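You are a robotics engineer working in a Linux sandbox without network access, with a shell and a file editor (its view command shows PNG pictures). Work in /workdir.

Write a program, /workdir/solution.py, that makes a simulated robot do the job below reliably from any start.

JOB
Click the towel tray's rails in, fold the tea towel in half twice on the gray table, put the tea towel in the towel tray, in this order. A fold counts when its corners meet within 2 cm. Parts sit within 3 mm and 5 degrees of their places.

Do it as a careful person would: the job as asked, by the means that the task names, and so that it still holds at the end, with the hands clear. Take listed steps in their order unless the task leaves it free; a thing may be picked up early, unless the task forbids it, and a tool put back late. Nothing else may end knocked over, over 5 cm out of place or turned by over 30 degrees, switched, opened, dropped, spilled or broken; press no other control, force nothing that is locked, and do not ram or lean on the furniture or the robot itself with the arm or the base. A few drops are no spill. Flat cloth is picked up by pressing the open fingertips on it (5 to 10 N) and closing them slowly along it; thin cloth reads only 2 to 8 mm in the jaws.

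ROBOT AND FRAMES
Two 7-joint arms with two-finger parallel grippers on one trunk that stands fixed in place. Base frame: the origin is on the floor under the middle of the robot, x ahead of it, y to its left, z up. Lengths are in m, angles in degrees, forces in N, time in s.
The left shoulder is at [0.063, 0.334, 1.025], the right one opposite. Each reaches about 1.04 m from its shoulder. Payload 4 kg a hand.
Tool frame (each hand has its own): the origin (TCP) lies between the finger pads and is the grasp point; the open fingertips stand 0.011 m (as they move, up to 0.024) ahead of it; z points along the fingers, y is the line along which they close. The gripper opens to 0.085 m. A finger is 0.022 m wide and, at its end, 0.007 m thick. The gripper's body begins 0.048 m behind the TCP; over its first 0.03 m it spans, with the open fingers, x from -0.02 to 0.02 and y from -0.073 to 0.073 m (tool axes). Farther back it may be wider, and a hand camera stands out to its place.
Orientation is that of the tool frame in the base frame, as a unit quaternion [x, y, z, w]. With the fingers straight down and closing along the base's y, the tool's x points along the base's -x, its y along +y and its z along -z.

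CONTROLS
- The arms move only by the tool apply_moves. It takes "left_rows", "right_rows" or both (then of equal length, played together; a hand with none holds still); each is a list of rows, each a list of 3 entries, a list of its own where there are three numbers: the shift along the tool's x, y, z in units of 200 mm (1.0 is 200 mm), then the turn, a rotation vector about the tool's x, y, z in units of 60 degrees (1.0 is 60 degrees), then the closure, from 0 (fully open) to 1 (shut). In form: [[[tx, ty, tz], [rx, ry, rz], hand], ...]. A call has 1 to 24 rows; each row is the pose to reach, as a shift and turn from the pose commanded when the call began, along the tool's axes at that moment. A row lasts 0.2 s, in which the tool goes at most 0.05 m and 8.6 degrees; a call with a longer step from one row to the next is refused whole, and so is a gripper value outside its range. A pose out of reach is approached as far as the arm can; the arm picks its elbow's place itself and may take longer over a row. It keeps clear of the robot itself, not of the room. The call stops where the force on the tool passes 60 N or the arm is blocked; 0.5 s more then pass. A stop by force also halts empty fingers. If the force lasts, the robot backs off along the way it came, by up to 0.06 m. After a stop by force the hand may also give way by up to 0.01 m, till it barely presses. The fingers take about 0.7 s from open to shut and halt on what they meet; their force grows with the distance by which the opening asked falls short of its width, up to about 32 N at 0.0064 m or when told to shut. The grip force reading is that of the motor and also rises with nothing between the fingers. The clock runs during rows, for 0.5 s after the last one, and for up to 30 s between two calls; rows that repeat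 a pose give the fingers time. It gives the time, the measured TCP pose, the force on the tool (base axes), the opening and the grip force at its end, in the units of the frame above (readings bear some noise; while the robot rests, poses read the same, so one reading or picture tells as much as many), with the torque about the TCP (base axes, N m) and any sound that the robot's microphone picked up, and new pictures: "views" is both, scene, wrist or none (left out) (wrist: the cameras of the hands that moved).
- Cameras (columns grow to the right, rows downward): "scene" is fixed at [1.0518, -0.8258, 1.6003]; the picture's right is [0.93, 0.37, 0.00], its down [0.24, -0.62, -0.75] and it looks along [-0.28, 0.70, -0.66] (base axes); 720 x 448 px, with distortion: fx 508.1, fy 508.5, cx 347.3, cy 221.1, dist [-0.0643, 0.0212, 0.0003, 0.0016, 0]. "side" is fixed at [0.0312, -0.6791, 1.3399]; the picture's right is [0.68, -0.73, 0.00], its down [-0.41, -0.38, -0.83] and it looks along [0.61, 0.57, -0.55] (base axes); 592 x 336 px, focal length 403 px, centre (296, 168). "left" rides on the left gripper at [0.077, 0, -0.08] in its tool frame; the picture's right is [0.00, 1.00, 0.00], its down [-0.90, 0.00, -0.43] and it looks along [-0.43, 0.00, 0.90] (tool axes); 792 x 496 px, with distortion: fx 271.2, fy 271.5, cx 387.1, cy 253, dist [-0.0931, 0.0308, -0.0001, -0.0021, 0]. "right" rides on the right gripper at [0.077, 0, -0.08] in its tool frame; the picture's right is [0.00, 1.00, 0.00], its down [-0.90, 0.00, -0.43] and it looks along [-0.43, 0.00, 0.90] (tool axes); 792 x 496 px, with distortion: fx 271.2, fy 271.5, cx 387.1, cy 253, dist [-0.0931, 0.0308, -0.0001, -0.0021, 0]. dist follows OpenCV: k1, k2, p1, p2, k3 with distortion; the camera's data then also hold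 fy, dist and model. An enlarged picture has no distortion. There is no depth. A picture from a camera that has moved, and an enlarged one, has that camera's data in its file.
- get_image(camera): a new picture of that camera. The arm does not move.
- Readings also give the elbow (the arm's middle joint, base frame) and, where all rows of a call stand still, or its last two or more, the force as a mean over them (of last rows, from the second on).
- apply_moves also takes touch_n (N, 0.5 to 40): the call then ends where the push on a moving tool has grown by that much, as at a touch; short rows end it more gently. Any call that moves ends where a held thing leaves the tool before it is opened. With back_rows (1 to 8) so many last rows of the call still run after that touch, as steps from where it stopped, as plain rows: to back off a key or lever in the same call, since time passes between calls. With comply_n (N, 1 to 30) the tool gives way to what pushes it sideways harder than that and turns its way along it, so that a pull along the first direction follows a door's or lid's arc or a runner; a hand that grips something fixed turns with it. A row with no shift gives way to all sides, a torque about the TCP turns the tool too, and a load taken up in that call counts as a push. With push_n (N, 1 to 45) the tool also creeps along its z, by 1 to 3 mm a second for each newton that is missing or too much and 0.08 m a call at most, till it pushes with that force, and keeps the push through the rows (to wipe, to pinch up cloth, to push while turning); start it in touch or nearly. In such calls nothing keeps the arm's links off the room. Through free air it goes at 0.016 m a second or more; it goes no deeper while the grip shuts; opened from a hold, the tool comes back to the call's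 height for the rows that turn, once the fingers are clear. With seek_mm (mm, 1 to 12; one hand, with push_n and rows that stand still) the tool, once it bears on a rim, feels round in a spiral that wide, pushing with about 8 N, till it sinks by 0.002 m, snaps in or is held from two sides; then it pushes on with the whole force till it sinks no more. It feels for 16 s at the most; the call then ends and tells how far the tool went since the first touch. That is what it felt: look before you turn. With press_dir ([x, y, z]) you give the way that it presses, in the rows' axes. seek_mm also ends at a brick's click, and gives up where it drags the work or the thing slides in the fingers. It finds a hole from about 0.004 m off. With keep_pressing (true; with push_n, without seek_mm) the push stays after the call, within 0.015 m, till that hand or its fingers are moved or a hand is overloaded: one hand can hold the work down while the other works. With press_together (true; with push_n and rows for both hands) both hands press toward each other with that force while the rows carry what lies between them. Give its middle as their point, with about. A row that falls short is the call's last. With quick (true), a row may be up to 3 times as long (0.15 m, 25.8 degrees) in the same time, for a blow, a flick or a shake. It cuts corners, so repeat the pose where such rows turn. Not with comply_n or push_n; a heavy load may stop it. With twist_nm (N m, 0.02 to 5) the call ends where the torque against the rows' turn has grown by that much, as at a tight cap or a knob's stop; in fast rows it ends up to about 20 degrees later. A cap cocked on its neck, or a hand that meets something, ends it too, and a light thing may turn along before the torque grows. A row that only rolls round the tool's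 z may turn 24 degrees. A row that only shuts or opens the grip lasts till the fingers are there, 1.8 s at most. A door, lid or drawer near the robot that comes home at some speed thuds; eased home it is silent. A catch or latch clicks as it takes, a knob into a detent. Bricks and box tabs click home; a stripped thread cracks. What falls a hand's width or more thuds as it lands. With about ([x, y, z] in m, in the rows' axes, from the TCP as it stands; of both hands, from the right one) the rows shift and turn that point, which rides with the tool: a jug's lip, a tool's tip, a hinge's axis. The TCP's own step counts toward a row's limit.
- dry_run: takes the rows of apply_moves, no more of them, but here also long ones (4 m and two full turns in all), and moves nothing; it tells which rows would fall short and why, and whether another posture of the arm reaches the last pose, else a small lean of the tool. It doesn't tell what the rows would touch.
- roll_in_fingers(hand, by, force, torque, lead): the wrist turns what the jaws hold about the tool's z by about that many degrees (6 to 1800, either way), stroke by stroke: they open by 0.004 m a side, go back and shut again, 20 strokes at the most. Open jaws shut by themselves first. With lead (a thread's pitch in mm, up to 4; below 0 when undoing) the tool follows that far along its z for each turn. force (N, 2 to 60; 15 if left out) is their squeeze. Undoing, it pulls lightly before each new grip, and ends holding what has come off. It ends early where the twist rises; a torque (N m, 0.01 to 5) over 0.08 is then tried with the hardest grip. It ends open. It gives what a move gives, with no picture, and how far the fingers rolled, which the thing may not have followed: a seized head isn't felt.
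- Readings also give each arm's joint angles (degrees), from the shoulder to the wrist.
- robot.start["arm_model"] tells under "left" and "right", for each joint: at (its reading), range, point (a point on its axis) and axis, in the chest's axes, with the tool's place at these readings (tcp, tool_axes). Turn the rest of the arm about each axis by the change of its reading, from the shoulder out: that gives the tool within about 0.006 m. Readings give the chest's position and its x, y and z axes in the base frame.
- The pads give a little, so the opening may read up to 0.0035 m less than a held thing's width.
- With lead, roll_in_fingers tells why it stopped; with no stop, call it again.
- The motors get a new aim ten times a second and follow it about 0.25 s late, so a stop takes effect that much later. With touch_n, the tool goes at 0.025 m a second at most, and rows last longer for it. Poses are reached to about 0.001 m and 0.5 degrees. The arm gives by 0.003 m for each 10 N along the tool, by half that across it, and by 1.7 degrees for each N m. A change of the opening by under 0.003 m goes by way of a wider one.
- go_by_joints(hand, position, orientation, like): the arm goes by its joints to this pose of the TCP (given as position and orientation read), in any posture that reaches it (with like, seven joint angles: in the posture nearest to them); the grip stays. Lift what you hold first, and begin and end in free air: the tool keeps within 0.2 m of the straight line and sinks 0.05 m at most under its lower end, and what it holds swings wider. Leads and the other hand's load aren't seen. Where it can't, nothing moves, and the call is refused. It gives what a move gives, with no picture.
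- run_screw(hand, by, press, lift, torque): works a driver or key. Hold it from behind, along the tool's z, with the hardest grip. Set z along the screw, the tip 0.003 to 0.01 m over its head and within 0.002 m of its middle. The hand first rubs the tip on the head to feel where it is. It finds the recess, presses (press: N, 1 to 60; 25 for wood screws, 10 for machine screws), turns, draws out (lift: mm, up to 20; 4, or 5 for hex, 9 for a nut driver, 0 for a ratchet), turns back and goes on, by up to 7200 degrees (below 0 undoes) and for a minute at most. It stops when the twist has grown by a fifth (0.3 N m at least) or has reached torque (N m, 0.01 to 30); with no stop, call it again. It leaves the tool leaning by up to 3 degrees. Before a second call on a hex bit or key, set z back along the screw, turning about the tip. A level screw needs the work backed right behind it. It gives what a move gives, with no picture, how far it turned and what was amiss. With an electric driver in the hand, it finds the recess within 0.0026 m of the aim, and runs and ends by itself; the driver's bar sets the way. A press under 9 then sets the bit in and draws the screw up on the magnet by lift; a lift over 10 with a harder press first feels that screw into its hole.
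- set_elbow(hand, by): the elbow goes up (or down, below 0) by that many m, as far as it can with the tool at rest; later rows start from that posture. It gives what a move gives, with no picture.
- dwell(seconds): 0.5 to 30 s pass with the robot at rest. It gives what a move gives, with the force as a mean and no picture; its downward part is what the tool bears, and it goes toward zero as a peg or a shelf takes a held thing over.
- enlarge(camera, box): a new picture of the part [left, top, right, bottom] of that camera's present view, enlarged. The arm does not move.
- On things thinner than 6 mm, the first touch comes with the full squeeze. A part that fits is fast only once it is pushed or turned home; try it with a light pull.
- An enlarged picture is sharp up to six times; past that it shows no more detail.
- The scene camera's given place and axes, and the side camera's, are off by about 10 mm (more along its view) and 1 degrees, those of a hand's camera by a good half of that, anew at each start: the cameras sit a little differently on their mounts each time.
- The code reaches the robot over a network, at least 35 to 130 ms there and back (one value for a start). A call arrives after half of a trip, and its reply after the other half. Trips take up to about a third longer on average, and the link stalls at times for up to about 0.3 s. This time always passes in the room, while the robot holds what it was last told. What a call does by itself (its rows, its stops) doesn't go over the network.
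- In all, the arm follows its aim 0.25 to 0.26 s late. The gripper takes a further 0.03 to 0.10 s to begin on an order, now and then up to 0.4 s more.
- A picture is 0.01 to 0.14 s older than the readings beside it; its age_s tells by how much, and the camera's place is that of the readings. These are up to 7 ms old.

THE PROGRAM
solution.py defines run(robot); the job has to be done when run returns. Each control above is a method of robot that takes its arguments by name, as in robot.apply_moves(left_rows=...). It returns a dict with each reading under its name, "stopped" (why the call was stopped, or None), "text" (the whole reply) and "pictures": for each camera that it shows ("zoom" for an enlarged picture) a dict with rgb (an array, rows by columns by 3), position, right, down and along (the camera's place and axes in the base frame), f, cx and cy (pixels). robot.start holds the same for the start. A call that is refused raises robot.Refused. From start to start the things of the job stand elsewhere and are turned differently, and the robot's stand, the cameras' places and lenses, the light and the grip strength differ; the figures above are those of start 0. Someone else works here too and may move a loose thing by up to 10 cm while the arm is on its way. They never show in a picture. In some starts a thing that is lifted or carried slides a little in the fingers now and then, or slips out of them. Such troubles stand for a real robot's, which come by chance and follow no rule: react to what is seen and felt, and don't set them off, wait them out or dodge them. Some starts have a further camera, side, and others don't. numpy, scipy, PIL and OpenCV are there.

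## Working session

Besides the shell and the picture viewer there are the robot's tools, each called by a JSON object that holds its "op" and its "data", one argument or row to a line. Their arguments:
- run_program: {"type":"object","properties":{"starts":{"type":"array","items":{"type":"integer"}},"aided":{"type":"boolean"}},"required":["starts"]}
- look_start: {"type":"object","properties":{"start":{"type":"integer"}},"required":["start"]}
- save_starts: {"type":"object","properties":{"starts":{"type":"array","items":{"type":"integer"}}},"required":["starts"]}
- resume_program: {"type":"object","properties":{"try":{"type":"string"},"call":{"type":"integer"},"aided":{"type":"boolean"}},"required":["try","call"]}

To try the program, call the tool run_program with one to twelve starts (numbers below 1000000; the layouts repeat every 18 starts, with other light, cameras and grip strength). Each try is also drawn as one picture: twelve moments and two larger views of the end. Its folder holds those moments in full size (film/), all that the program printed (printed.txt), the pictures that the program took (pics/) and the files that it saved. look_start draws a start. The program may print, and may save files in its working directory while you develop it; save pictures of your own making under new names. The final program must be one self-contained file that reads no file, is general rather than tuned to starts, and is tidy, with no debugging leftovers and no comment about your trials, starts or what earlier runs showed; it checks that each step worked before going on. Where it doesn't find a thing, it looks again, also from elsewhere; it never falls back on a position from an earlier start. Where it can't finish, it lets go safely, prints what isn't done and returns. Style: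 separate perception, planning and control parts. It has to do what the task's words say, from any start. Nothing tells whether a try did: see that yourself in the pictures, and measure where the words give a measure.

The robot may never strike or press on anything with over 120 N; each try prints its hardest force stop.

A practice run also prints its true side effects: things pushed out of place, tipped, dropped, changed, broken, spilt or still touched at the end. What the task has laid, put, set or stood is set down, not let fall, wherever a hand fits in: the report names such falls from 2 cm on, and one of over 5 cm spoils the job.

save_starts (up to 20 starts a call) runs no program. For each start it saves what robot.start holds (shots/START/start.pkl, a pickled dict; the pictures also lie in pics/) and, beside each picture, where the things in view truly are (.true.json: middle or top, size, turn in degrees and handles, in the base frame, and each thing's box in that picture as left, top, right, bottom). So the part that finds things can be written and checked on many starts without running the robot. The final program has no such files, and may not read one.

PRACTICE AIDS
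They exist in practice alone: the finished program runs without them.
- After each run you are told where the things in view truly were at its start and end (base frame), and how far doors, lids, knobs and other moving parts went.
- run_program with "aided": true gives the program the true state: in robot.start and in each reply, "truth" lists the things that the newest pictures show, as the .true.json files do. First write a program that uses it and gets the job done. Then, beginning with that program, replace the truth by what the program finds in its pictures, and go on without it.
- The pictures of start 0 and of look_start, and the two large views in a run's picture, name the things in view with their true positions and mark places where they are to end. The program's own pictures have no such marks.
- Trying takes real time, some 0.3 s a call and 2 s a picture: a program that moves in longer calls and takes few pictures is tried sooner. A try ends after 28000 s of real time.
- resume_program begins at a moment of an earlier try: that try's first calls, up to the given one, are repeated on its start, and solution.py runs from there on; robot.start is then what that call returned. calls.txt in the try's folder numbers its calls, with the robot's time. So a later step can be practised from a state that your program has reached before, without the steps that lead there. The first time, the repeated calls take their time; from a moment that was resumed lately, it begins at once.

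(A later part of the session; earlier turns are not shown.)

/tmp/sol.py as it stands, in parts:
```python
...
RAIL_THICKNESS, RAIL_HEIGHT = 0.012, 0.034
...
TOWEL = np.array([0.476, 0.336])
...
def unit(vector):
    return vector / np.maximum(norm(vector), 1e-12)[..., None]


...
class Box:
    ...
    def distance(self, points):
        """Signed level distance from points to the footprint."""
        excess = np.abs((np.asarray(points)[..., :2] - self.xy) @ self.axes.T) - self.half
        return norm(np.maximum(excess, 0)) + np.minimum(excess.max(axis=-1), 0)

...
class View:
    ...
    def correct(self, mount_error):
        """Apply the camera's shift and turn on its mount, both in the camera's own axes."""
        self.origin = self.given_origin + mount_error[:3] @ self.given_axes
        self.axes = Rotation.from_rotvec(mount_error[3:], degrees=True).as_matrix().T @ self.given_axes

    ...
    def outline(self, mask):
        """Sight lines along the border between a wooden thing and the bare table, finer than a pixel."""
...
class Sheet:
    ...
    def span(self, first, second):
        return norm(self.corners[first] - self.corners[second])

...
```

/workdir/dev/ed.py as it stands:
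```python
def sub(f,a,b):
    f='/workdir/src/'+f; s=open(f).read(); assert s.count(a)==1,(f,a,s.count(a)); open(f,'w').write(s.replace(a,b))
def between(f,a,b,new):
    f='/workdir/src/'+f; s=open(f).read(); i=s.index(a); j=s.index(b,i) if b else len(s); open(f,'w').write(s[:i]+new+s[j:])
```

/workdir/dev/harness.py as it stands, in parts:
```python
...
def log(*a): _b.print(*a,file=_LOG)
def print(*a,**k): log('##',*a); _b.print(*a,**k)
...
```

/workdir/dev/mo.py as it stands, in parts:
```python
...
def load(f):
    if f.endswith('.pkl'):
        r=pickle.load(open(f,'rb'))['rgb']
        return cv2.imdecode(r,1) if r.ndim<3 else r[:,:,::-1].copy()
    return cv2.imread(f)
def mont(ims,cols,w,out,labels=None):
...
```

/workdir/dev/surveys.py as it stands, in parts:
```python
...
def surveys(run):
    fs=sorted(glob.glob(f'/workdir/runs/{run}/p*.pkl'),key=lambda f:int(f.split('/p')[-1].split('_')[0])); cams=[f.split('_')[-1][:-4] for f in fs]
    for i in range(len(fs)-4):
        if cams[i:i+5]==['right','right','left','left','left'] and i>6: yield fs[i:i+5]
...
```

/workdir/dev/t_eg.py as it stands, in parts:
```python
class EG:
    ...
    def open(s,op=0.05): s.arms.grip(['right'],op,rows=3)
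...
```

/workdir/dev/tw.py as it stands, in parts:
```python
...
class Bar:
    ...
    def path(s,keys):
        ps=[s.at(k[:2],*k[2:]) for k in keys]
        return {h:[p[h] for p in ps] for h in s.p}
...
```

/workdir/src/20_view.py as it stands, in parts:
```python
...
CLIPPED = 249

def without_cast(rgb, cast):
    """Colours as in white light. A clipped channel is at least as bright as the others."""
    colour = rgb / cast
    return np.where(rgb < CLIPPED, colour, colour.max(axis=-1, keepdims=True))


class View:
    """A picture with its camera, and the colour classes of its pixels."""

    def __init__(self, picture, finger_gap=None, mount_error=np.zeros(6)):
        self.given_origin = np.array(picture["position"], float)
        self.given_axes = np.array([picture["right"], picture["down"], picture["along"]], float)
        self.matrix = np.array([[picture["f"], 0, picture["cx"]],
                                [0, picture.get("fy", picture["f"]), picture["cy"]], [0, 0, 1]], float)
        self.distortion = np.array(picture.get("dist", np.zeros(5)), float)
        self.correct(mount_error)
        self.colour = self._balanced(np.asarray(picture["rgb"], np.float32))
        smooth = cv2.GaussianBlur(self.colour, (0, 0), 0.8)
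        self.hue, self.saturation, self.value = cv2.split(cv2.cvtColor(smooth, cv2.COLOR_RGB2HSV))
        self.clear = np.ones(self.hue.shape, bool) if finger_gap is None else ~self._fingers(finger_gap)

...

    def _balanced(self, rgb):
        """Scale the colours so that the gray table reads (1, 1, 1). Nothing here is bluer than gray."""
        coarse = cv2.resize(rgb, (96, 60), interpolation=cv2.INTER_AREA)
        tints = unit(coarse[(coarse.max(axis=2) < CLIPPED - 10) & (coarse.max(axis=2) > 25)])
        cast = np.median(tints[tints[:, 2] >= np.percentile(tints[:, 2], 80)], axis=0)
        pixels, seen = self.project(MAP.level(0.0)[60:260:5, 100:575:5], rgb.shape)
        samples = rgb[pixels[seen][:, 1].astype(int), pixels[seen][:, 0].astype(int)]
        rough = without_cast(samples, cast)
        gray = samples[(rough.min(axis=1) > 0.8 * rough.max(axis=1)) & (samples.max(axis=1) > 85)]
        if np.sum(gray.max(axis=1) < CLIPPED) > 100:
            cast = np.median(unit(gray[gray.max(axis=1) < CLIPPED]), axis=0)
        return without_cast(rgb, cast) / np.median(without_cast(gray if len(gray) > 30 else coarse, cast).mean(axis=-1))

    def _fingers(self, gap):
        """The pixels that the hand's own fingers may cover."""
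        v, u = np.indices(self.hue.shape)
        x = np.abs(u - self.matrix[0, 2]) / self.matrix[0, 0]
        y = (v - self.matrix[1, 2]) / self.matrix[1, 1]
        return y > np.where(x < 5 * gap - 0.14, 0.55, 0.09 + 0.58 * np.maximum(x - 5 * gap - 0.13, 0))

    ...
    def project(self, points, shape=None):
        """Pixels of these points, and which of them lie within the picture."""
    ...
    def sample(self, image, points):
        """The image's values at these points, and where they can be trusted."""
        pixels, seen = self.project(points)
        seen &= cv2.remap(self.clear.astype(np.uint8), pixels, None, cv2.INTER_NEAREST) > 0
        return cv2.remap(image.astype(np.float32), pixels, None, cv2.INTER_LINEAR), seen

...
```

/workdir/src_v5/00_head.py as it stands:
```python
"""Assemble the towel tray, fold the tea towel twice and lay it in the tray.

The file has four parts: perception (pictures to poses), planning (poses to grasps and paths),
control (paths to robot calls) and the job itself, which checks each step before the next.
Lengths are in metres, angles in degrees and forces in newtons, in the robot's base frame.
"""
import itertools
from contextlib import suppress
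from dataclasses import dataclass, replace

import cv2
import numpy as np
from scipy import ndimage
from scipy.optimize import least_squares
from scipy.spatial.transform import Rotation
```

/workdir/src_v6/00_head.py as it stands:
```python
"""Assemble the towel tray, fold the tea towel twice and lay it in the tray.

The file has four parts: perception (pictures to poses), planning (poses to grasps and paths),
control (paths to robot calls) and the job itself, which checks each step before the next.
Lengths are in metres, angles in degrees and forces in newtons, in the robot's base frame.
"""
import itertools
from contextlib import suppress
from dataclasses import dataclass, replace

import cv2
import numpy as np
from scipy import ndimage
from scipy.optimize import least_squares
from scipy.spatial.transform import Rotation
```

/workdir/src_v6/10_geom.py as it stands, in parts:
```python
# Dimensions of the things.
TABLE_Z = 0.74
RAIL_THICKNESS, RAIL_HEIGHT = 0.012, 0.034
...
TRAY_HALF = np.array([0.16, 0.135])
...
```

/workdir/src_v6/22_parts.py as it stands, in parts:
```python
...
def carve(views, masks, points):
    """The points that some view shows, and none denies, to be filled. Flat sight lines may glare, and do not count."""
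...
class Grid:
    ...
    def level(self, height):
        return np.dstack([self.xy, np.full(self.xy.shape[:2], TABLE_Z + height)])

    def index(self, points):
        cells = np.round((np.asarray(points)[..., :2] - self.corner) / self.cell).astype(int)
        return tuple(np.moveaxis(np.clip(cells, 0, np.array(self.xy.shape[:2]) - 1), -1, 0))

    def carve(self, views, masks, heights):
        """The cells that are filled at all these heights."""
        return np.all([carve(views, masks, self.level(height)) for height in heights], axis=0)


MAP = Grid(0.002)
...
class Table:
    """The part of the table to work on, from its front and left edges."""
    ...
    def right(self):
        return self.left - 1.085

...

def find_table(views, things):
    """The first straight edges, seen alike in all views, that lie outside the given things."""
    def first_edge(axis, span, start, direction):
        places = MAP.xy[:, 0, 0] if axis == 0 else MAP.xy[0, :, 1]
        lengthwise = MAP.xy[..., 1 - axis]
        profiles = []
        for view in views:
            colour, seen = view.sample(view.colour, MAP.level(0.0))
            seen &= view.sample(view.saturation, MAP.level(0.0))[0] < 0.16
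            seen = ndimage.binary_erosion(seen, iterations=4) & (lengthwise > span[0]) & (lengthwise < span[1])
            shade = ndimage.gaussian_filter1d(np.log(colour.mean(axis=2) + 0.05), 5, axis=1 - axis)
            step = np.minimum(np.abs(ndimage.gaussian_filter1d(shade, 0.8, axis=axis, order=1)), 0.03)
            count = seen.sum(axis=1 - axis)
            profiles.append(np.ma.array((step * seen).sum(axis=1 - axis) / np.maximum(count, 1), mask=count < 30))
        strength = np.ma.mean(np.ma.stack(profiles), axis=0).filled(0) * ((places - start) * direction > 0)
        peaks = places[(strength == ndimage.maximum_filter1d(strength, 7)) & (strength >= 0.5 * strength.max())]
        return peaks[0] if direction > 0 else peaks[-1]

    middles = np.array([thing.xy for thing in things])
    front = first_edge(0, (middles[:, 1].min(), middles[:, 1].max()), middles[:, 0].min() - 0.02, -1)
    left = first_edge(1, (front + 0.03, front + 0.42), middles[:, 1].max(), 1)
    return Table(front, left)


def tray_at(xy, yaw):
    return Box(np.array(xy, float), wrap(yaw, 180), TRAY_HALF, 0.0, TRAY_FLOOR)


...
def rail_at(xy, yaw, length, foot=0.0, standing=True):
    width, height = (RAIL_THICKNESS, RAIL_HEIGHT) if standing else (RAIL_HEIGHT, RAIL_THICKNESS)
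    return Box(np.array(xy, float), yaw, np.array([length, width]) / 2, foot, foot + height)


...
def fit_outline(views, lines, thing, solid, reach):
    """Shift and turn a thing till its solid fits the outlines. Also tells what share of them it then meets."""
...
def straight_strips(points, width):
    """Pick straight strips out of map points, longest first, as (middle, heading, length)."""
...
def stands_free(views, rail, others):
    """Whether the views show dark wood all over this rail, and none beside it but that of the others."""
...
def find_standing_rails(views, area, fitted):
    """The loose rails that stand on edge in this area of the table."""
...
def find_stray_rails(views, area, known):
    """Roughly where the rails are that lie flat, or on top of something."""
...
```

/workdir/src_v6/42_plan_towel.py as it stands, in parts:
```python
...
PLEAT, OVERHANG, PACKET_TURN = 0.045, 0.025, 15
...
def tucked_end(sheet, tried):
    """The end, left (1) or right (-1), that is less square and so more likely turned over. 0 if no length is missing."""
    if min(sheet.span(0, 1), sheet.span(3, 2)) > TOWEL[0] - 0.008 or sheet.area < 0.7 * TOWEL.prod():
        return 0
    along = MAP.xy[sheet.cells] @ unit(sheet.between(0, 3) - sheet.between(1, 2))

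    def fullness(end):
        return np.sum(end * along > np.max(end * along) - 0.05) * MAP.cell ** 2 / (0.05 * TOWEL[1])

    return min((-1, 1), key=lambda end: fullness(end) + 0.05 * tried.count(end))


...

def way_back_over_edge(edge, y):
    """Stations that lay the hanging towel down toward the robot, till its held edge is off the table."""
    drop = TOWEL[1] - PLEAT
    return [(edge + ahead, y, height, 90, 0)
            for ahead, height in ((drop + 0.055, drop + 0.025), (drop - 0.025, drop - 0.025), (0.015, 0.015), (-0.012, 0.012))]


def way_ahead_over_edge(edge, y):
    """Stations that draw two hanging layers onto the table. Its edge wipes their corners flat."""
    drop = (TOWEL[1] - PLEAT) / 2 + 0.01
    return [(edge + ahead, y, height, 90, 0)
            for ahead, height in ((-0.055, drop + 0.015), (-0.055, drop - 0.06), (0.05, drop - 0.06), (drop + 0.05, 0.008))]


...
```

View /workdir/v/m.png

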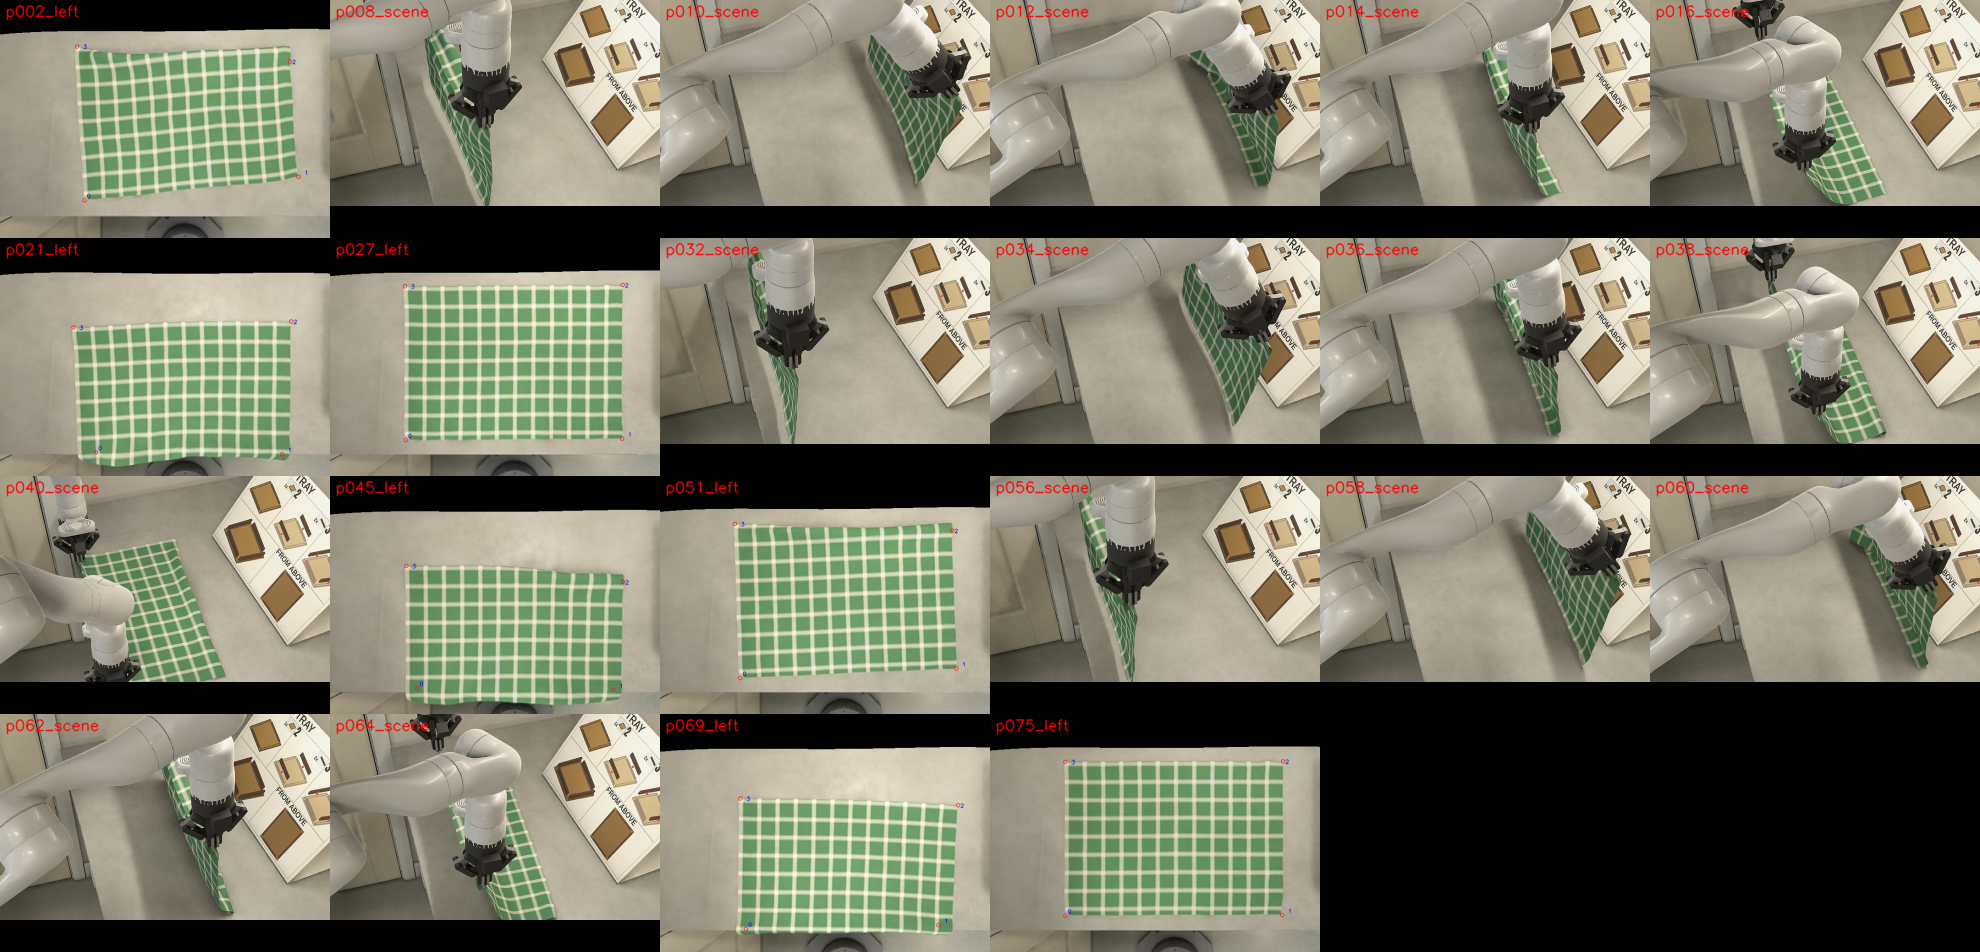

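```bash
cd /workdir; PYTHONPATH=dev python3 - <<'E'
from ed import *
between('42_plan_towel.py','def way_back_over_edge','def way_ahead_over_edge','''def way_back_over_edge(edge, y):
    """Stations that lay the hanging towel down toward the robot, till its held edge is off the table.

    Its hem first trails over the table for a while, or it would end up turned under.
    """
    drop = TOWEL[1] - PLEAT
    return [(edge + ahead, y, height, 90, 0) for ahead, height in (
        (drop + 0.095, drop + 0.025), (drop + 0.08, drop - 0.02), (drop - 0.06, drop - 0.035),
        (0.11, 0.17), (0.015, 0.03), (-0.012, 0.012))]


''')
sub('42_plan_towel.py','''    """The end, left (1) or right (-1), that is less square and so more likely turned over. 0 if no length is missing."""
    if min(sheet.span(0, 1), sheet.span(3, 2)) > TOWEL[0] - 0.008 or sheet.area < 0.7 * TOWEL.prod():''','''    """The end, left (1) or right (-1), that is less square and so more likely turned over. 0 if neither is to blame."""
    if min(sheet.span(0, 1), sheet.span(3, 2)) > TOWEL[0] - 0.008 or sheet.area < 0.7 * TOWEL.prod() \\
            or np.count_nonzero(tried) == 2:''')
between('20_view.py','def without_cast','class View:','''def without_cast(rgb, gray):
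    """Colours as shares of a gray. A clipped green or red is made up from the other channels, as for wood or gray."""
    red, green, blue = np.moveaxis(rgb / gray, -1, 0)
    green = np.where(rgb[..., 1] < CLIPPED, green, np.maximum(green, blue))
    warmth = np.minimum(3 * (0.96 * green - blue), np.minimum(0.25 * green, 1.05 - green))
    red = np.where(rgb[..., 0] < CLIPPED, red, np.maximum(red, green + np.maximum(warmth, 0)))
    return np.stack([red, green, blue], axis=-1)


''')
between('20_view.py','    def _balanced(self, rgb):','    def _fingers(self, gap):','''    def _table_gray(self, rgb):
        """The table's colour as it would read unclipped. A first guess rests on nothing here being bluer than gray."""
        coarse = cv2.resize(rgb, (96, 60), interpolation=cv2.INTER_AREA)
        tints = unit(coarse[(coarse.max(axis=2) < CLIPPED - 10) & (coarse.max(axis=2) > 25)])
        tint = np.median(tints[tints[:, 2] >= np.percentile(tints[:, 2], 80)], axis=0)
        pixels, seen = self.project(MAP.level(0.0)[60:260:5, 100:575:5], rgb.shape)
        samples = rgb[pixels[seen][:, 1].astype(int), pixels[seen][:, 0].astype(int)]
        rough = without_cast(samples, tint)
        gray = samples[(rough.min(axis=1) > 0.8 * rough.max(axis=1)) & (samples.max(axis=1) > 85)]
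        if np.sum(gray.max(axis=1) < CLIPPED) > 100:
            tint = np.median(unit(gray[gray.max(axis=1) < CLIPPED]), axis=0)
        return tint * np.median(without_cast(gray if len(gray) > 30 else coarse, tint).mean(axis=-1))

''')
sub('20_view.py','''        self.colour = self._balanced(np.asarray(picture["rgb"], np.float32))
''','''        rgb = np.asarray(picture["rgb"], np.float32)
        self.colour = without_cast(rgb, self._table_gray(rgb))
''')
between('22_parts.py','def find_table','def tray_at','''def find_table(views, tray, rails):
    """The first straight edges, seen alike in all views and all along their length, that lie outside these things."""
    def first_edge(axis, span, start, direction):
        places = MAP.xy[:, 0, 0] if axis == 0 else MAP.xy[0, :, 1]
        lengthwise = MAP.xy[..., 1 - axis]
        profiles = []
        for view in views:
            colour, seen = view.sample(view.colour, MAP.level(0.0))
            seen = ndimage.binary_erosion(seen, iterations=4) & (lengthwise > span[0]) & (lengthwise < span[1])
            bare = ndimage.binary_erosion(view.sample(view.saturation, MAP.level(0.0))[0] < 0.25, iterations=4)
            shade = ndimage.gaussian_filter1d(np.log(colour.mean(axis=2) + 0.05), 5, axis=1 - axis)
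            step = np.minimum(np.abs(ndimage.gaussian_filter1d(shade, 0.8, axis=axis, order=1)), 0.03)
            profiles.append(np.ma.masked_where(seen.sum(axis=1 - axis) < 60,
                                               np.ma.median(np.ma.array(step * bare, mask=~seen), axis=1 - axis)))
        strength = np.ma.mean(np.ma.stack(profiles), axis=0).filled(0) * ((places - start) * direction > 0)
        peaks = places[(strength == ndimage.maximum_filter1d(strength, 7)) & (strength >= 0.5 * strength.max())]
        return peaks[0] if direction > 0 else peaks[-1]

    middles = np.array([thing.xy for thing in [tray, *rails]])
    front = first_edge(0, (tray.xy[1], tray.xy[1] + 0.75), middles[:, 0].min() - 0.02, -1)
    left = first_edge(1, (front + 0.02, front + 0.44), middles[:, 1].max() + RAIL_THICKNESS / 2, 1)
    return Table(front, left)


''')
E
cat > /tmp/b.py <<'E'
import sys; sys.path.insert(0,'/workdir/dev')
from lib import *
S=pickle.load(open('/workdir/dev/surveys.pkl','rb'))
for st in sorted(S,key=lambda s:s%18):
    if len(sys.argv)>1 and str(st) not in sys.argv[1:]: continue
    fs,xy=S[st]; tray=tray_at(xy,0); vs=[view(f) for f in fs]
    rails=find_standing_rails(vs,(MAP.xy[...,0]<0.93)&(tray.distance(MAP.xy)>0),[])
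    t=find_table(vs,tray,rails); t0=find_table(vs,tray,[]); sr=find_stray_rails(vs,t.area,rails)
    print(st,round(t.front,3),round(t.left-tray.xy[1],3),round(t0.left-tray.xy[1],3),*[r.length for r in sorted(rails,key=lambda r:r.xy[1])],len(sr),end=' | ' )
E
time python /tmp/b.py
```

```text
18 0.498 0.926 0.144 0.2 0.28 0.2 0.28 0 | 0 0.496 0.92 0.144 0.2 0.28 0.2 0.28 0 | 19 0.496 0.927 0.143 0.2 0.2 0.28 0.28 0 | 1 0.5 0.926 0.144 0.2 0.2 0.28 0.28 0 | 37 0.498 0.926 0.144 0.2 0.2 0.28 0.28 0 | 20 0.498 0.918 0.15 0.2 0.28 0.2 0.28 0 | 2 0.496 0.918 0.144 0.2 0.28 0.2 0.28 0 | 38 0.498 0.918 0.144 0.2 0.28 0.2 0.28 0 | 3 0.496 0.945 0.151 0.2 0.2 0.28 0.28 0 | 39 0.498 0.921 0.151 0.2 0.2 0.28 0.28 0 | 4 0.496 0.919 0.145 0.2 0.28 0.28 0.2 0 | 40 0.498 0.916 0.144 0.2 0.28 0.28 0.2 0 | 23 0.496 0.927 0.143 0.2 0.2 0.2 0.28 0 | 5 0.498 0.886 0.144 0.2 0.2 0.28 0.28 0 | 24 0.498 0.919 0.143 0.2 0.28 0.28 0.2 0 | 6 0.498 0.918 0.15 0.2 0.28 0.28 0.2 0 | 42 0.498 0.917 0.143 0.2 0.28 0.28 0.2 0 | 25 0.498 0.918 0.144 0.2 0.28 0.2 0.28 0 | 7 0.496 0.918 0.151 0.2 0.28 0.2 0.28 0 | 26 0.496 0.925 0.143 0.2 3 | 8 0.496 0.927 0.143 0.2 0.2 0.28 0.28 0 | 44 0.498 0.917 0.151 0.2 0.2 0.28 0.28 0 | 9 0.496 0.917 0.143 0.2 0.2 0.28 0.28 0 | 27 0.498 0.916 0.174 0.2 0.2 0.28 0.28 0 | 45 0.498 0.916 0.174 0.2 0.2 0.28 0.28 0 | 10 0.496 0.819 0.143 0.2 0.28 0.2 0.28 0 | 46 0.496 0.917 0.145 0.2 0.28 0.2 0.28 0 | 29 0.498 0.918 0.144 0.2 0.28 0.2 0.28 0 | 11 0.498 0.917 0.145 0.2 0.28 0.2 0.28 0 | 47 0.498 0.918 0.144 0.2 0.28 0.2 0.28 0 | 12 0.498 0.926 0.144 0.2 0.2 0.28 0.28 0 | 48 0.496 0.915 0.143 0.2 0.2 0.28 0.28 0 | 31 0.496 0.918 0.144 0.2 0.28 0.2 0.28 0 | 13 0.498 0.919 0.145 0.2 0.28 0.2 0.28 0 | 14 0.496 0.919 0.143 0.2 0.2 0.28 0.28 0 | 15 0.496 0.915 0.145 0.2 0.2 0.28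 0.28 0 | 52 0.498 0.918 0.15 0.2 0.28 0.2 0.28 0 | 16 0.498 0.927 0.151 0.2 0.28 0.2 0.28 0 | 17 0.496 0.917 0.145 0.2 0.28 0.2 0.28 0 | 53 0.498 0.917 0.143 0.2 0.28 0.2 0.28 0 | 
real	2m9.124s
user	2m12.279s
sys	0m3.187s
```

```bash
cd /workdir; cat > /tmp/c.py <<'E'
import sys; sys.path.insert(0,'/workdir/dev')
from lib import *
import warnings; warnings.simplefilter('ignore')
S=pickle.load(open('/workdir/dev/surveys.pkl','rb'))
out={}
for st in sorted(S):
    fs,xy=S[st]; vs=[view(f) for f in fs[2:]]; o=[]
    for view_ in vs:
        colour, seen = view_.sample(view_.colour, MAP.level(0.0))
        o.append((colour.mean(axis=2)[50:280,450:].astype(np.float16),seen[50:280,450:],view_.sample(view_.saturation, MAP.level(0.0))[0][50:280,450:].astype(np.float16)))
    out[st]=(o,xy[1])
pickle.dump(out,open('/tmp/edge.pkl','wb'))
E
python /tmp/c.py; cat > /tmp/d.py <<'E'
import sys; sys.path.insert(0,'/workdir/dev')
from lib import *
import warnings; warnings.simplefilter('ignore')
D=pickle.load(open('/tmp/edge.pkl','rb')); places=MAP.xy[0,450:,1]; X=MAP.xy[50:280,450:,0]
for pct,sat,grow,thr in ((50,.25,4,.5),(30,.25,4,.5),(25,.25,4,.4),(20,.25,4,.4),(30,.25,8,.4),(25,9,1,.4),(15,9,1,.4)):
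    res=[];marg=[]
    for st,(o,ty) in D.items():
        profiles=[]
        for c,seen,s in o:
            seen=ndimage.binary_erosion(seen,iterations=4)&(X>0.516)&(X<0.936)
            bare=ndimage.binary_erosion(s<sat,iterations=grow)
            shade=ndimage.gaussian_filter1d(np.log(c.astype(float)+0.05),5,axis=0)
            step=np.minimum(np.abs(ndimage.gaussian_filter1d(shade,0.8,axis=1,order=1)),0.03)
            p=np.nanpercentile(np.where(seen,step*bare,np.nan),pct,axis=0); p[seen.sum(0)<150]=np.nan; profiles.append(p)
        s=np.nan_to_num(np.nanmean(profiles,axis=0))*(places>ty+0.6)
        pk=places[(s==ndimage.maximum_filter1d(s,7))&(s>=thr*s.max())][0]-ty
        res.append(pk); marg.append(s[places<ty+0.908].max()/s[np.abs(places-ty-0.917)<0.004].max())
    print(pct,sat,grow,thr,np.sort(res)[[0,1,2,-5,-4,-3,-2,-1]],np.sort(marg)[-4:])
E
python /tmp/d.py; cat > /tmp/a.py <<'E'
import sys; sys.path.insert(0,'/workdir/dev')
from lib import *
ims=[];names=[]
for r,ns in (('095_start26',(29,32,34,36,38)),):
    for n in ns:
        v=view(glob.glob(f'/workdir/runs/{r}/p{n:03d}_*.pkl')[0])
        im=np.clip(v.colour*170,0,255).astype(np.uint8)[:,:,::-1].copy()
        m=v.dark_wood; e=m&~ndimage.binary_erosion(m); im[e]=(255,0,0)
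        l=v.outline(v.dark_wood); px,_=v.project(v.origin+l@v.axes)
        for p in px: im[int(round(p[1])),int(round(p[0]))]=(0,255,255)
        ims.append(im[:340]); names.append(f'{r}:{n}')
mo.mont(ims,2,900,'/workdir/v/m.png',names)
E
python /tmp/a.py
```

```text
50 0.25 4 0.5 [0.62  0.623 0.635 0.919 0.92  0.926 0.927 0.928] [1.016 1.152 1.407   inf]
30 0.25 4 0.5 [0.618 0.625 0.817 0.926 0.927 0.927 0.928 0.928] [inf inf inf inf]
25 0.25 4 0.4 [0.618 0.619 0.819 0.927 0.927 0.928 0.928 0.929] [inf inf inf inf]
20 0.25 4 0.4 [0.618 0.619 0.817 0.927 0.927 0.928 0.928 0.945] [inf inf inf inf]
30 0.25 8 0.4 [0.618 0.625 0.819 0.927 0.927 0.927 0.928 0.931] [inf inf inf inf]
25 9 1 0.4 [0.617 0.619 0.63  0.893 0.915 0.916 0.917 0.918] [1.171 1.201 1.345 1.358]
15 9 1 0.4 [0.682 0.766 0.767 0.927 0.927 0.927 0.929 0.929] [0.99  1.072 1.311 1.485]
```

View /workdir/v/m.png

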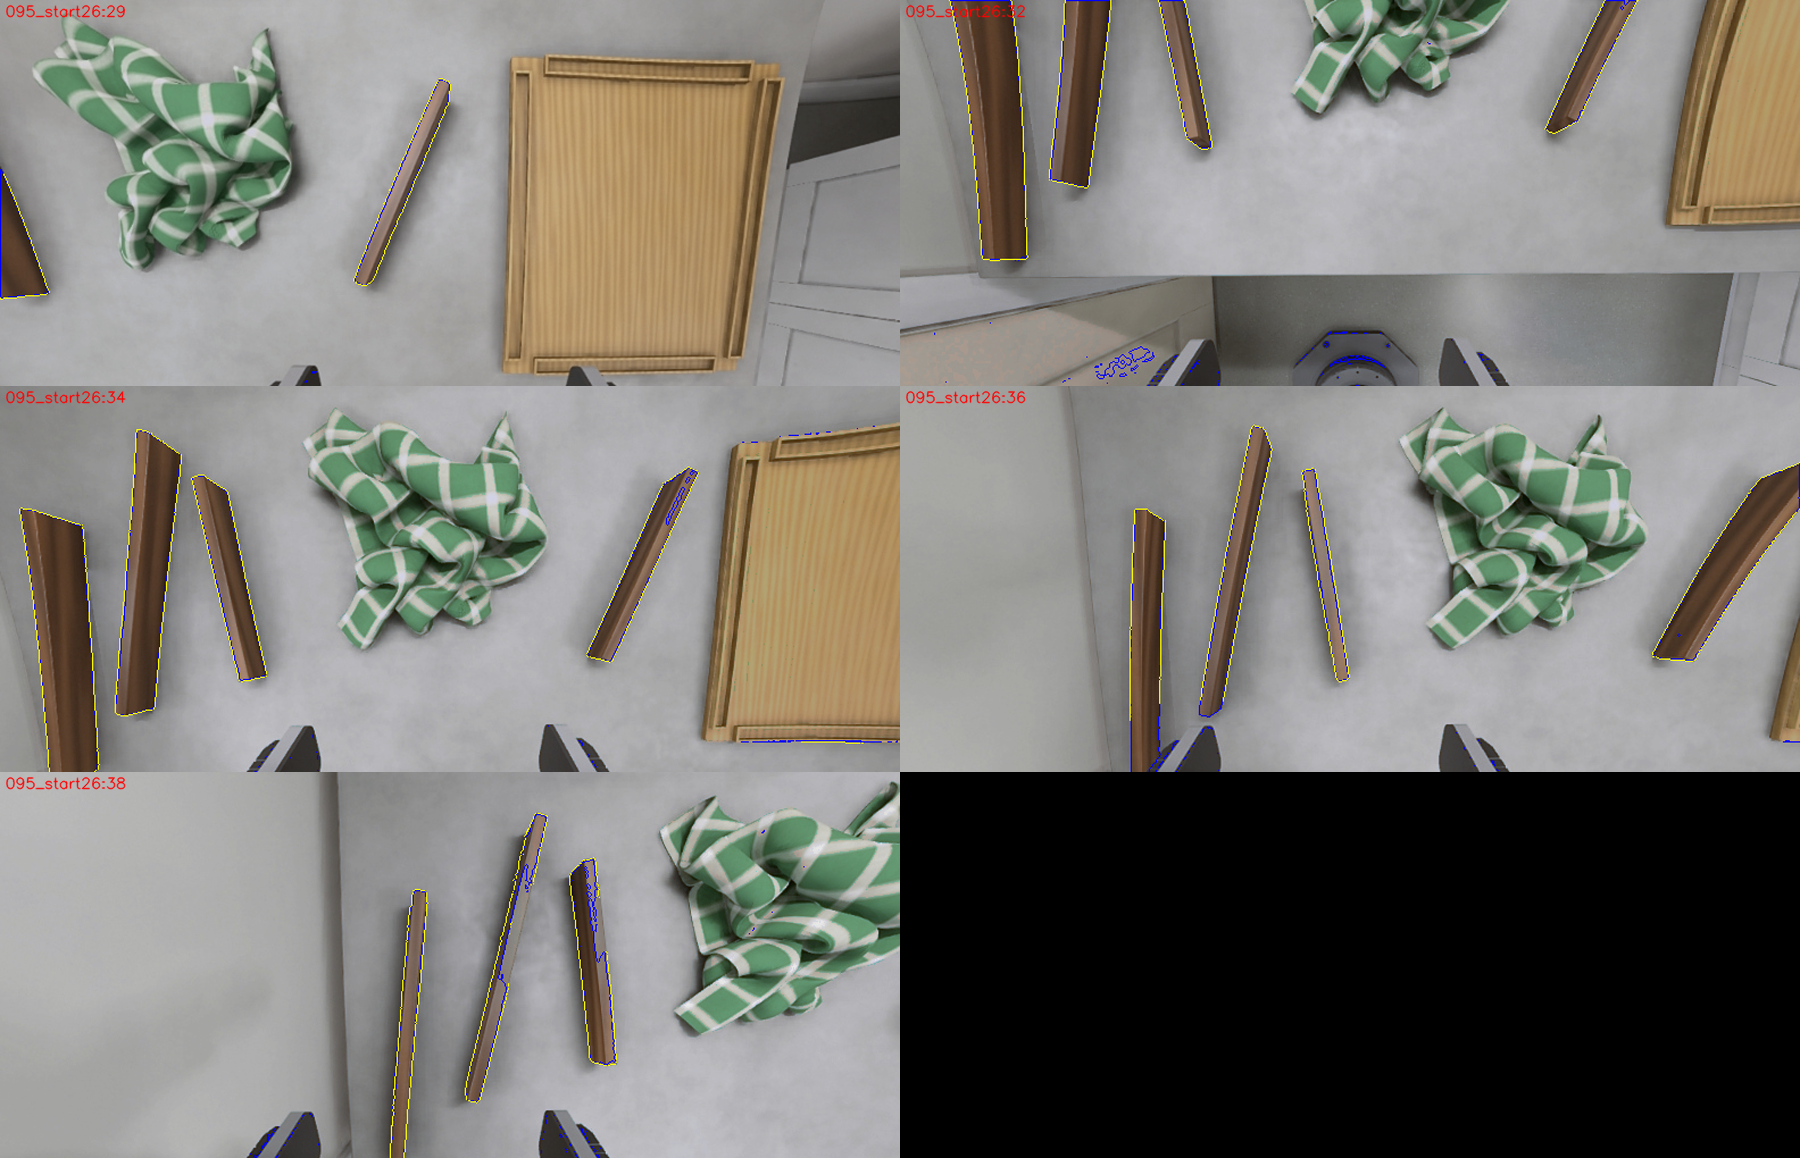

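```bash
cd /workdir; PYTHONPATH=dev python3 - <<'E'
from ed import *
between('22_parts.py','def find_table','def tray_at','''def edge_strength(views, axis, span):
    """For each map row (axis 0) or column (1), how plainly the views show a bare edge along it within a span."""
    lengthwise, profiles = MAP.xy[..., 1 - axis], []
    for view in views:
        colour, seen = view.sample(view.colour, MAP.level(0.0))
        seen = ndimage.binary_erosion(seen, iterations=4) & (lengthwise > span[0]) & (lengthwise < span[1])
        bare = ndimage.binary_erosion(view.sample(view.saturation, MAP.level(0.0))[0] < 0.25, iterations=4)
        shade = ndimage.gaussian_filter1d(np.log(colour.mean(axis=2) + 0.05), 5, axis=1 - axis)
        step = np.minimum(np.abs(ndimage.gaussian_filter1d(shade, 0.8, axis=axis, order=1)), 0.03)
        profiles.append(np.ma.masked_where(seen.sum(axis=1 - axis) < 60,
                                           np.ma.median(np.ma.array(step * bare, mask=~seen), axis=1 - axis)))
    return np.ma.mean(np.ma.stack(profiles), axis=0).filled(0)


def find_table(views, tray):
    """The first edge in front of the tray, and the pair of edges, a table's width apart, that has the tray between."""
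    x, y = MAP.xy[:, 0, 0], MAP.xy[0, :, 1]
    fronts = edge_strength(views, 0, (tray.xy[1], tray.xy[1] + 0.75)) * (x < tray.xy[0] - 0.05)
    front = x[(fronts == ndimage.maximum_filter1d(fronts, 7)) & (fronts >= 0.5 * fronts.max())][-1]
    sides = edge_strength(views, 1, (front + 0.02, front + 0.44))
    sides = ndimage.maximum_filter1d(sides, 3) * (np.abs(y - tray.xy[1]) > TRAY_HALF[1] + 0.02)
    return Table(front, y[np.argmax(sides * np.interp(y - TABLE_WIDTH, y, sides, left=0))])


''')
sub('22_parts.py','return self.left - 1.085','return self.left - TABLE_WIDTH')
sub('10_geom.py' if 'TABLE_Z = 0.74' in open('src/10_geom.py').read() else '00_head.py','TABLE_Z = 0.74','TABLE_Z, TABLE_WIDTH = 0.74, 1.085')
E
cat > /tmp/b.py <<'E'
import sys; sys.path.insert(0,'/workdir/dev')
from lib import *
S=pickle.load(open('/workdir/dev/surveys.pkl','rb'))
y=MAP.xy[0,:,1]
for st in sorted(S,key=lambda s:s%18):
    if len(sys.argv)>1 and str(st) not in sys.argv[1:]: continue
    fs,xy=S[st]; tray=tray_at(xy,0); vs=[view(f) for f in fs]
    t=find_table(vs,tray)
    sides = edge_strength(vs, 1, (t.front + 0.02, t.front + 0.44))
    sides = ndimage.maximum_filter1d(sides, 3) * (np.abs(y - tray.xy[1]) > TRAY_HALF[1] + 0.02)
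    sc=sides * np.interp(y - TABLE_WIDTH, y, sides, left=0)
    print(st,round(t.front,3),round(t.left-tray.xy[1],3),round(sc[np.abs(y-tray.xy[1]-0.917)>0.016].max()/sc.max(),2),end=' | ' )
E
time python /tmp/b.py; cat > /tmp/e.py <<'E'
import sys; sys.path.insert(0,'/workdir/dev')
from lib import *
S=pickle.load(open('/workdir/dev/surveys.pkl','rb'))
fs,xy=S[26]; tray=tray_at(xy,0); views=[view(f) for f in fs]; area=(MAP.xy[...,0]<0.93)&(tray.distance(MAP.xy)>0)
masks = [ndimage.binary_dilation(v.dark_wood) for v in views]
lines = [v.outline(v.dark_wood)[::2] for v in views]
for strip in straight_strips(MAP.xy[MAP.carve(views, masks, [0.010, 0.032]) & area], RAIL_THICKNESS):
    rail, quality = fit_outline(views, lines, rail_at(*strip), lambda box: [box], 0.009)
    print(strip,rail.xy,quality,[stands_free([v],rail,[]) for v in views])
E
python /tmp/e.py
```

```text
18 0.498 0.916 0.24 | 0 0.496 0.918 0.11 | 19 0.496 0.917 0.27 | 1 0.5 0.916 0.18 | 37 0.498 0.918 0.21 | 20 0.498 0.916 0.2 | 2 0.496 0.916 0.19 | 38 0.498 0.916 0.13 | 3 0.496 0.869 1.0 | 39 0.498 0.881 1.0 | 4 0.496 0.917 0.25 | 40 0.498 0.914 0.54 | 23 0.496 0.917 0.21 | 5 0.498 0.916 0.35 | 24 0.498 0.917 0.3 | 6 0.498 0.916 0.28 | 42 0.498 0.917 0.44 | 25 0.498 0.916 0.04 | 7 0.496 0.916 0.03 | 26 0.496 0.917 0.15 | 8 0.496 0.917 0.09 | 44 0.498 0.915 0.1 | 9 0.496 0.915 0.33 | 27 0.498 0.914 0.16 | 45 0.498 0.914 0.18 | 10 0.496 0.917 0.26 | 46 0.496 0.917 0.22 | 29 0.498 0.916 0.05 | 11 0.498 0.915 0.04 | 47 0.498 0.916 0.02 | 12 0.498 0.918 0.15 | 48 0.496 0.913 0.13 | 31 0.496 0.916 0.13 | 13 0.498 0.917 0.06 | 14 0.496 0.917 0.24 | 15 0.496 0.913 0.22 | 52 0.498 0.916 0.17 | 16 0.498 0.917 0.21 | 17 0.496 0.915 0.22 | 53 0.498 0.915 0.21 | (array([0.658, 0.401]), np.float64(-6.5), 0.28) [0.659 0.405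] 0.477319587628866 [True, True, True, True, True, True]
(array([0.732, 0.304]), np.float64(-12.5), 0.28) [0.733 0.305] 0.48636859323882226 [True, True, True, True, True, True]
(array([ 0.74, -0.21]), np.float64(-23.5), 0.2) [ 0.741 -0.211] 0.5894621295279913 [True, True, True, True, True, True]
(array([0.729, 0.21 ]), np.float64(9.5), 0.2) [0.729 0.211] 0.62905317769131 [True, True, True, True, True, True]
real	0m39.763s
user	0m41.186s
sys	0m1.560s
```

```bash
cd /workdir; cat > /tmp/b.py <<'E'
import sys; sys.path.insert(0,'/workdir/dev')
from lib import *
S=pickle.load(open('/workdir/dev/surveys.pkl','rb'))
y=MAP.xy[0,:,1]; P={}
for st in sorted(S,key=lambda s:s%18):
    fs,xy=S[st]; tray=tray_at(xy,0); vs=[view(f) for f in fs]
    P[st]=(ndimage.maximum_filter1d(edge_strength(vs, 1, (0.516, 0.936)),3)* (np.abs(y - tray.xy[1]) > TRAY_HALF[1] + 0.02),xy[1])
for fl in (0.001,0.002,0.004,0.008,0.02):
    r=[]
    for st,(s,ty) in P.items():
        sc=(s+fl) * np.interp(y - TABLE_WIDTH, y, s, left=0)
        r.append((round(sc[np.abs(y-ty-0.917)>0.016].max()/sc[np.abs(y-ty-0.917)<0.006].max(),2),st,round(y[np.argmax(sc)]-ty,3)))
    print(fl,[(float(a),b,float(c)) for a,b,c in sorted(r)[-4:]])
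print([(st,round(s[np.abs(y-ty-0.917)<0.006].max()*1000),round(s[np.abs(y-ty+0.168)<0.006].max()*1000)) for st,(s,ty) in P.items()])
E
python /tmp/b.py
```

```text
0.001 [(0.46, 42, 0.917), (0.55, 40, 0.914), (1.79, 39, 0.881), (6.49, 3, 0.869)]
0.002 [(0.48, 42, 0.917), (0.55, 40, 0.914), (1.67, 39, 0.881), (4.53, 3, 0.869)]
0.004 [(0.51, 42, 0.917), (0.57, 40, 0.914), (1.5, 39, 0.881), (2.99, 3, 0.869)]
0.008 [(0.57, 42, 0.917), (0.58, 40, 0.914), (1.29, 39, 0.881), (1.99, 3, 0.869)]
0.02 [(0.62, 4, 0.917), (0.68, 42, 0.917), (1.03, 39, 0.881), (1.28, 3, 0.869)]
[(18, 25, 30), (0, 30, 30), (19, 17, 30), (1, 16, 30), (37, 12, 30), (20, 18, 30), (2, 22, 30), (38, 18, 30), (3, 1, 30), (39, 7, 30), (4, 15, 30), (40, 15, 30), (23, 28, 30), (5, 30, 30), (24, 30, 30), (6, 30, 28), (42, 30, 29), (25, 29, 30), (7, 27, 30), (26, 17, 30), (8, 23, 30), (44, 30, 30), (9, 12, 30), (27, 13, 30), (45, 14, 30), (10, 30, 30), (46, 23, 30), (29, 26, 30), (11, 28, 30), (47, 23, 30), (12, 30, 30), (48, 30, 30), (31, 30, 30), (13, 29, 30), (14, 30, 30), (15, 30, 30), (52, 30, 30), (16, 29, 30), (17, 27, 30), (53, 28, 30)]
```

```bash
cd /workdir; PYTHONPATH=dev python3 - <<'E'
from ed import *
between('22_parts.py','def find_table','def tray_at','''def find_table(views, tray):
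    """The first plain edges in front of the tray and to its right."""
    def last_peak(places, strength, limit, share):
        strength = strength * (places < limit)
        strong = places[strength >= share * strength.max()]
        return strong[strong > strong[-1] - 0.007].mean()

    x, y = tray.xy
    front = last_peak(MAP.xy[:, 0, 0], edge_strength(views, 0, (y, y + 0.75)), x - 0.05, 0.5)
    right = last_peak(MAP.xy[0, :, 1], edge_strength(views, 1, (front + 0.02, front + 0.44)), y - TRAY_HALF[1] - 0.02, 0.75)
    return Table(front, right + TABLE_WIDTH)


''')
E
cat > /tmp/b.py <<'E'
import sys; sys.path.insert(0,'/workdir/dev')
from lib import *
S=pickle.load(open('/workdir/dev/surveys.pkl','rb'))
for st in sorted(S,key=lambda s:s%18):
    fs,xy=S[st]; tray=tray_at(xy,0); vs=[view(f) for f in fs]
    t=find_table(vs,tray)
    d=os.path.dirname(fs[0]); al=sorted(glob.glob(d+'/p*.pkl')); i=al.index(fs[0]); cs=[view(f) for f in al[i-8:i]]
    for c in cs: c.correct(vs[0 if c.p['cam']=='right' else -1].p['mount'])
    u=find_table(cs,tray)
    print(st,round(t.front,3),round(t.left-tray.xy[1],3),round(u.front,3),round(u.left-tray.xy[1],3),end=' | ' )
E
python /tmp/b.py; grep -h SURVEY runs/095*/log.txt | cut -c1-60 | sort | uniq -c
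```

```text
18 0.497 0.917 0.498 0.916 | 0 0.497 0.915 0.495 0.916 | 19 0.497 0.915 0.496 0.915 | 1 0.497 0.916 0.497 0.917 | 37 0.497 0.917 0.496 0.916 | 20 0.497 0.917 0.496 0.916 | 2 0.497 0.916 0.497 0.916 | 38 0.497 0.917 0.497 0.917 | 3 0.497 0.916 0.496 0.916 | 39 0.498 0.916 0.498 0.916 | 4 0.495 0.917 0.495 0.916 | 40 0.497 0.917 0.497 0.917 | 23 0.495 0.916 0.495 0.916 | 5 0.497 0.918 0.496 0.917 | 24 0.497 0.916 0.496 0.916 | 6 0.497 0.917 0.497 0.916 | 42 0.497 0.917 0.496 0.915 | 25 0.497 0.915 0.496 0.916 | 7 0.496 0.916 0.496 0.916 | 26 0.495 0.916 0.494 0.915 | 8 0.497 0.916 0.497 0.916 | 44 0.497 0.916 0.496 0.917 | 9 0.497 0.916 0.497 0.916 | 27 0.497 0.916 0.496 0.916 | 45 0.497 0.916 0.496 0.916 | 10 0.497 0.917 0.496 0.916 | 46 0.496 0.917 0.495 0.916 | 29 0.497 0.915 0.497 0.916 | 11 0.497 0.916 0.496 0.916 | 47 0.497 0.917 0.495 0.917 | 12 0.497 0.917 0.497 0.917 | 48 0.495 0.916 0.495 0.916 | 31 0.497 0.917 0.496 0.916 | 13 0.497 0.916 0.495 0.916 | 14 0.496 0.916 0.497 0.917 | 15 0.497 0.916 0.497 0.916 | 52 0.497 0.916 0.497 0.916 | 16 0.497 0.916 0.497 0.916 | 17 0.495 0.916 0.496 0.916 | 53 0.497 0.916 0.497 0.916 |      50 SURVEY Table(front=np.float64(0.496), left=np.float64(0.2960
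      3 SURVEY Table(front=np.float64(0.496), left=np.float64(0.4440
      2 SURVEY Table(front=np.float64(0.496), left=np.float64(0.4659
      2 SURVEY Table(front=np.float64(0.496), left=np.float64(0.4679
      1 SURVEY Table(front=np.float64(0.496), left=np.float64(0.47))
      6 SURVEY Table(front=np.float64(0.496), left=np.float64(0.51))
     50 SURVEY Table(front=np.float64(0.496), left=np.float64(0.538)
      2 SURVEY Table(front=np.float64(0.496), left=np.float64(0.5680
      1 SURVEY Table(front=np.float64(0.498), left=np.float64(0.4220
      3 SURVEY Table(front=np.float64(0.498), left=np.float64(0.47))
```

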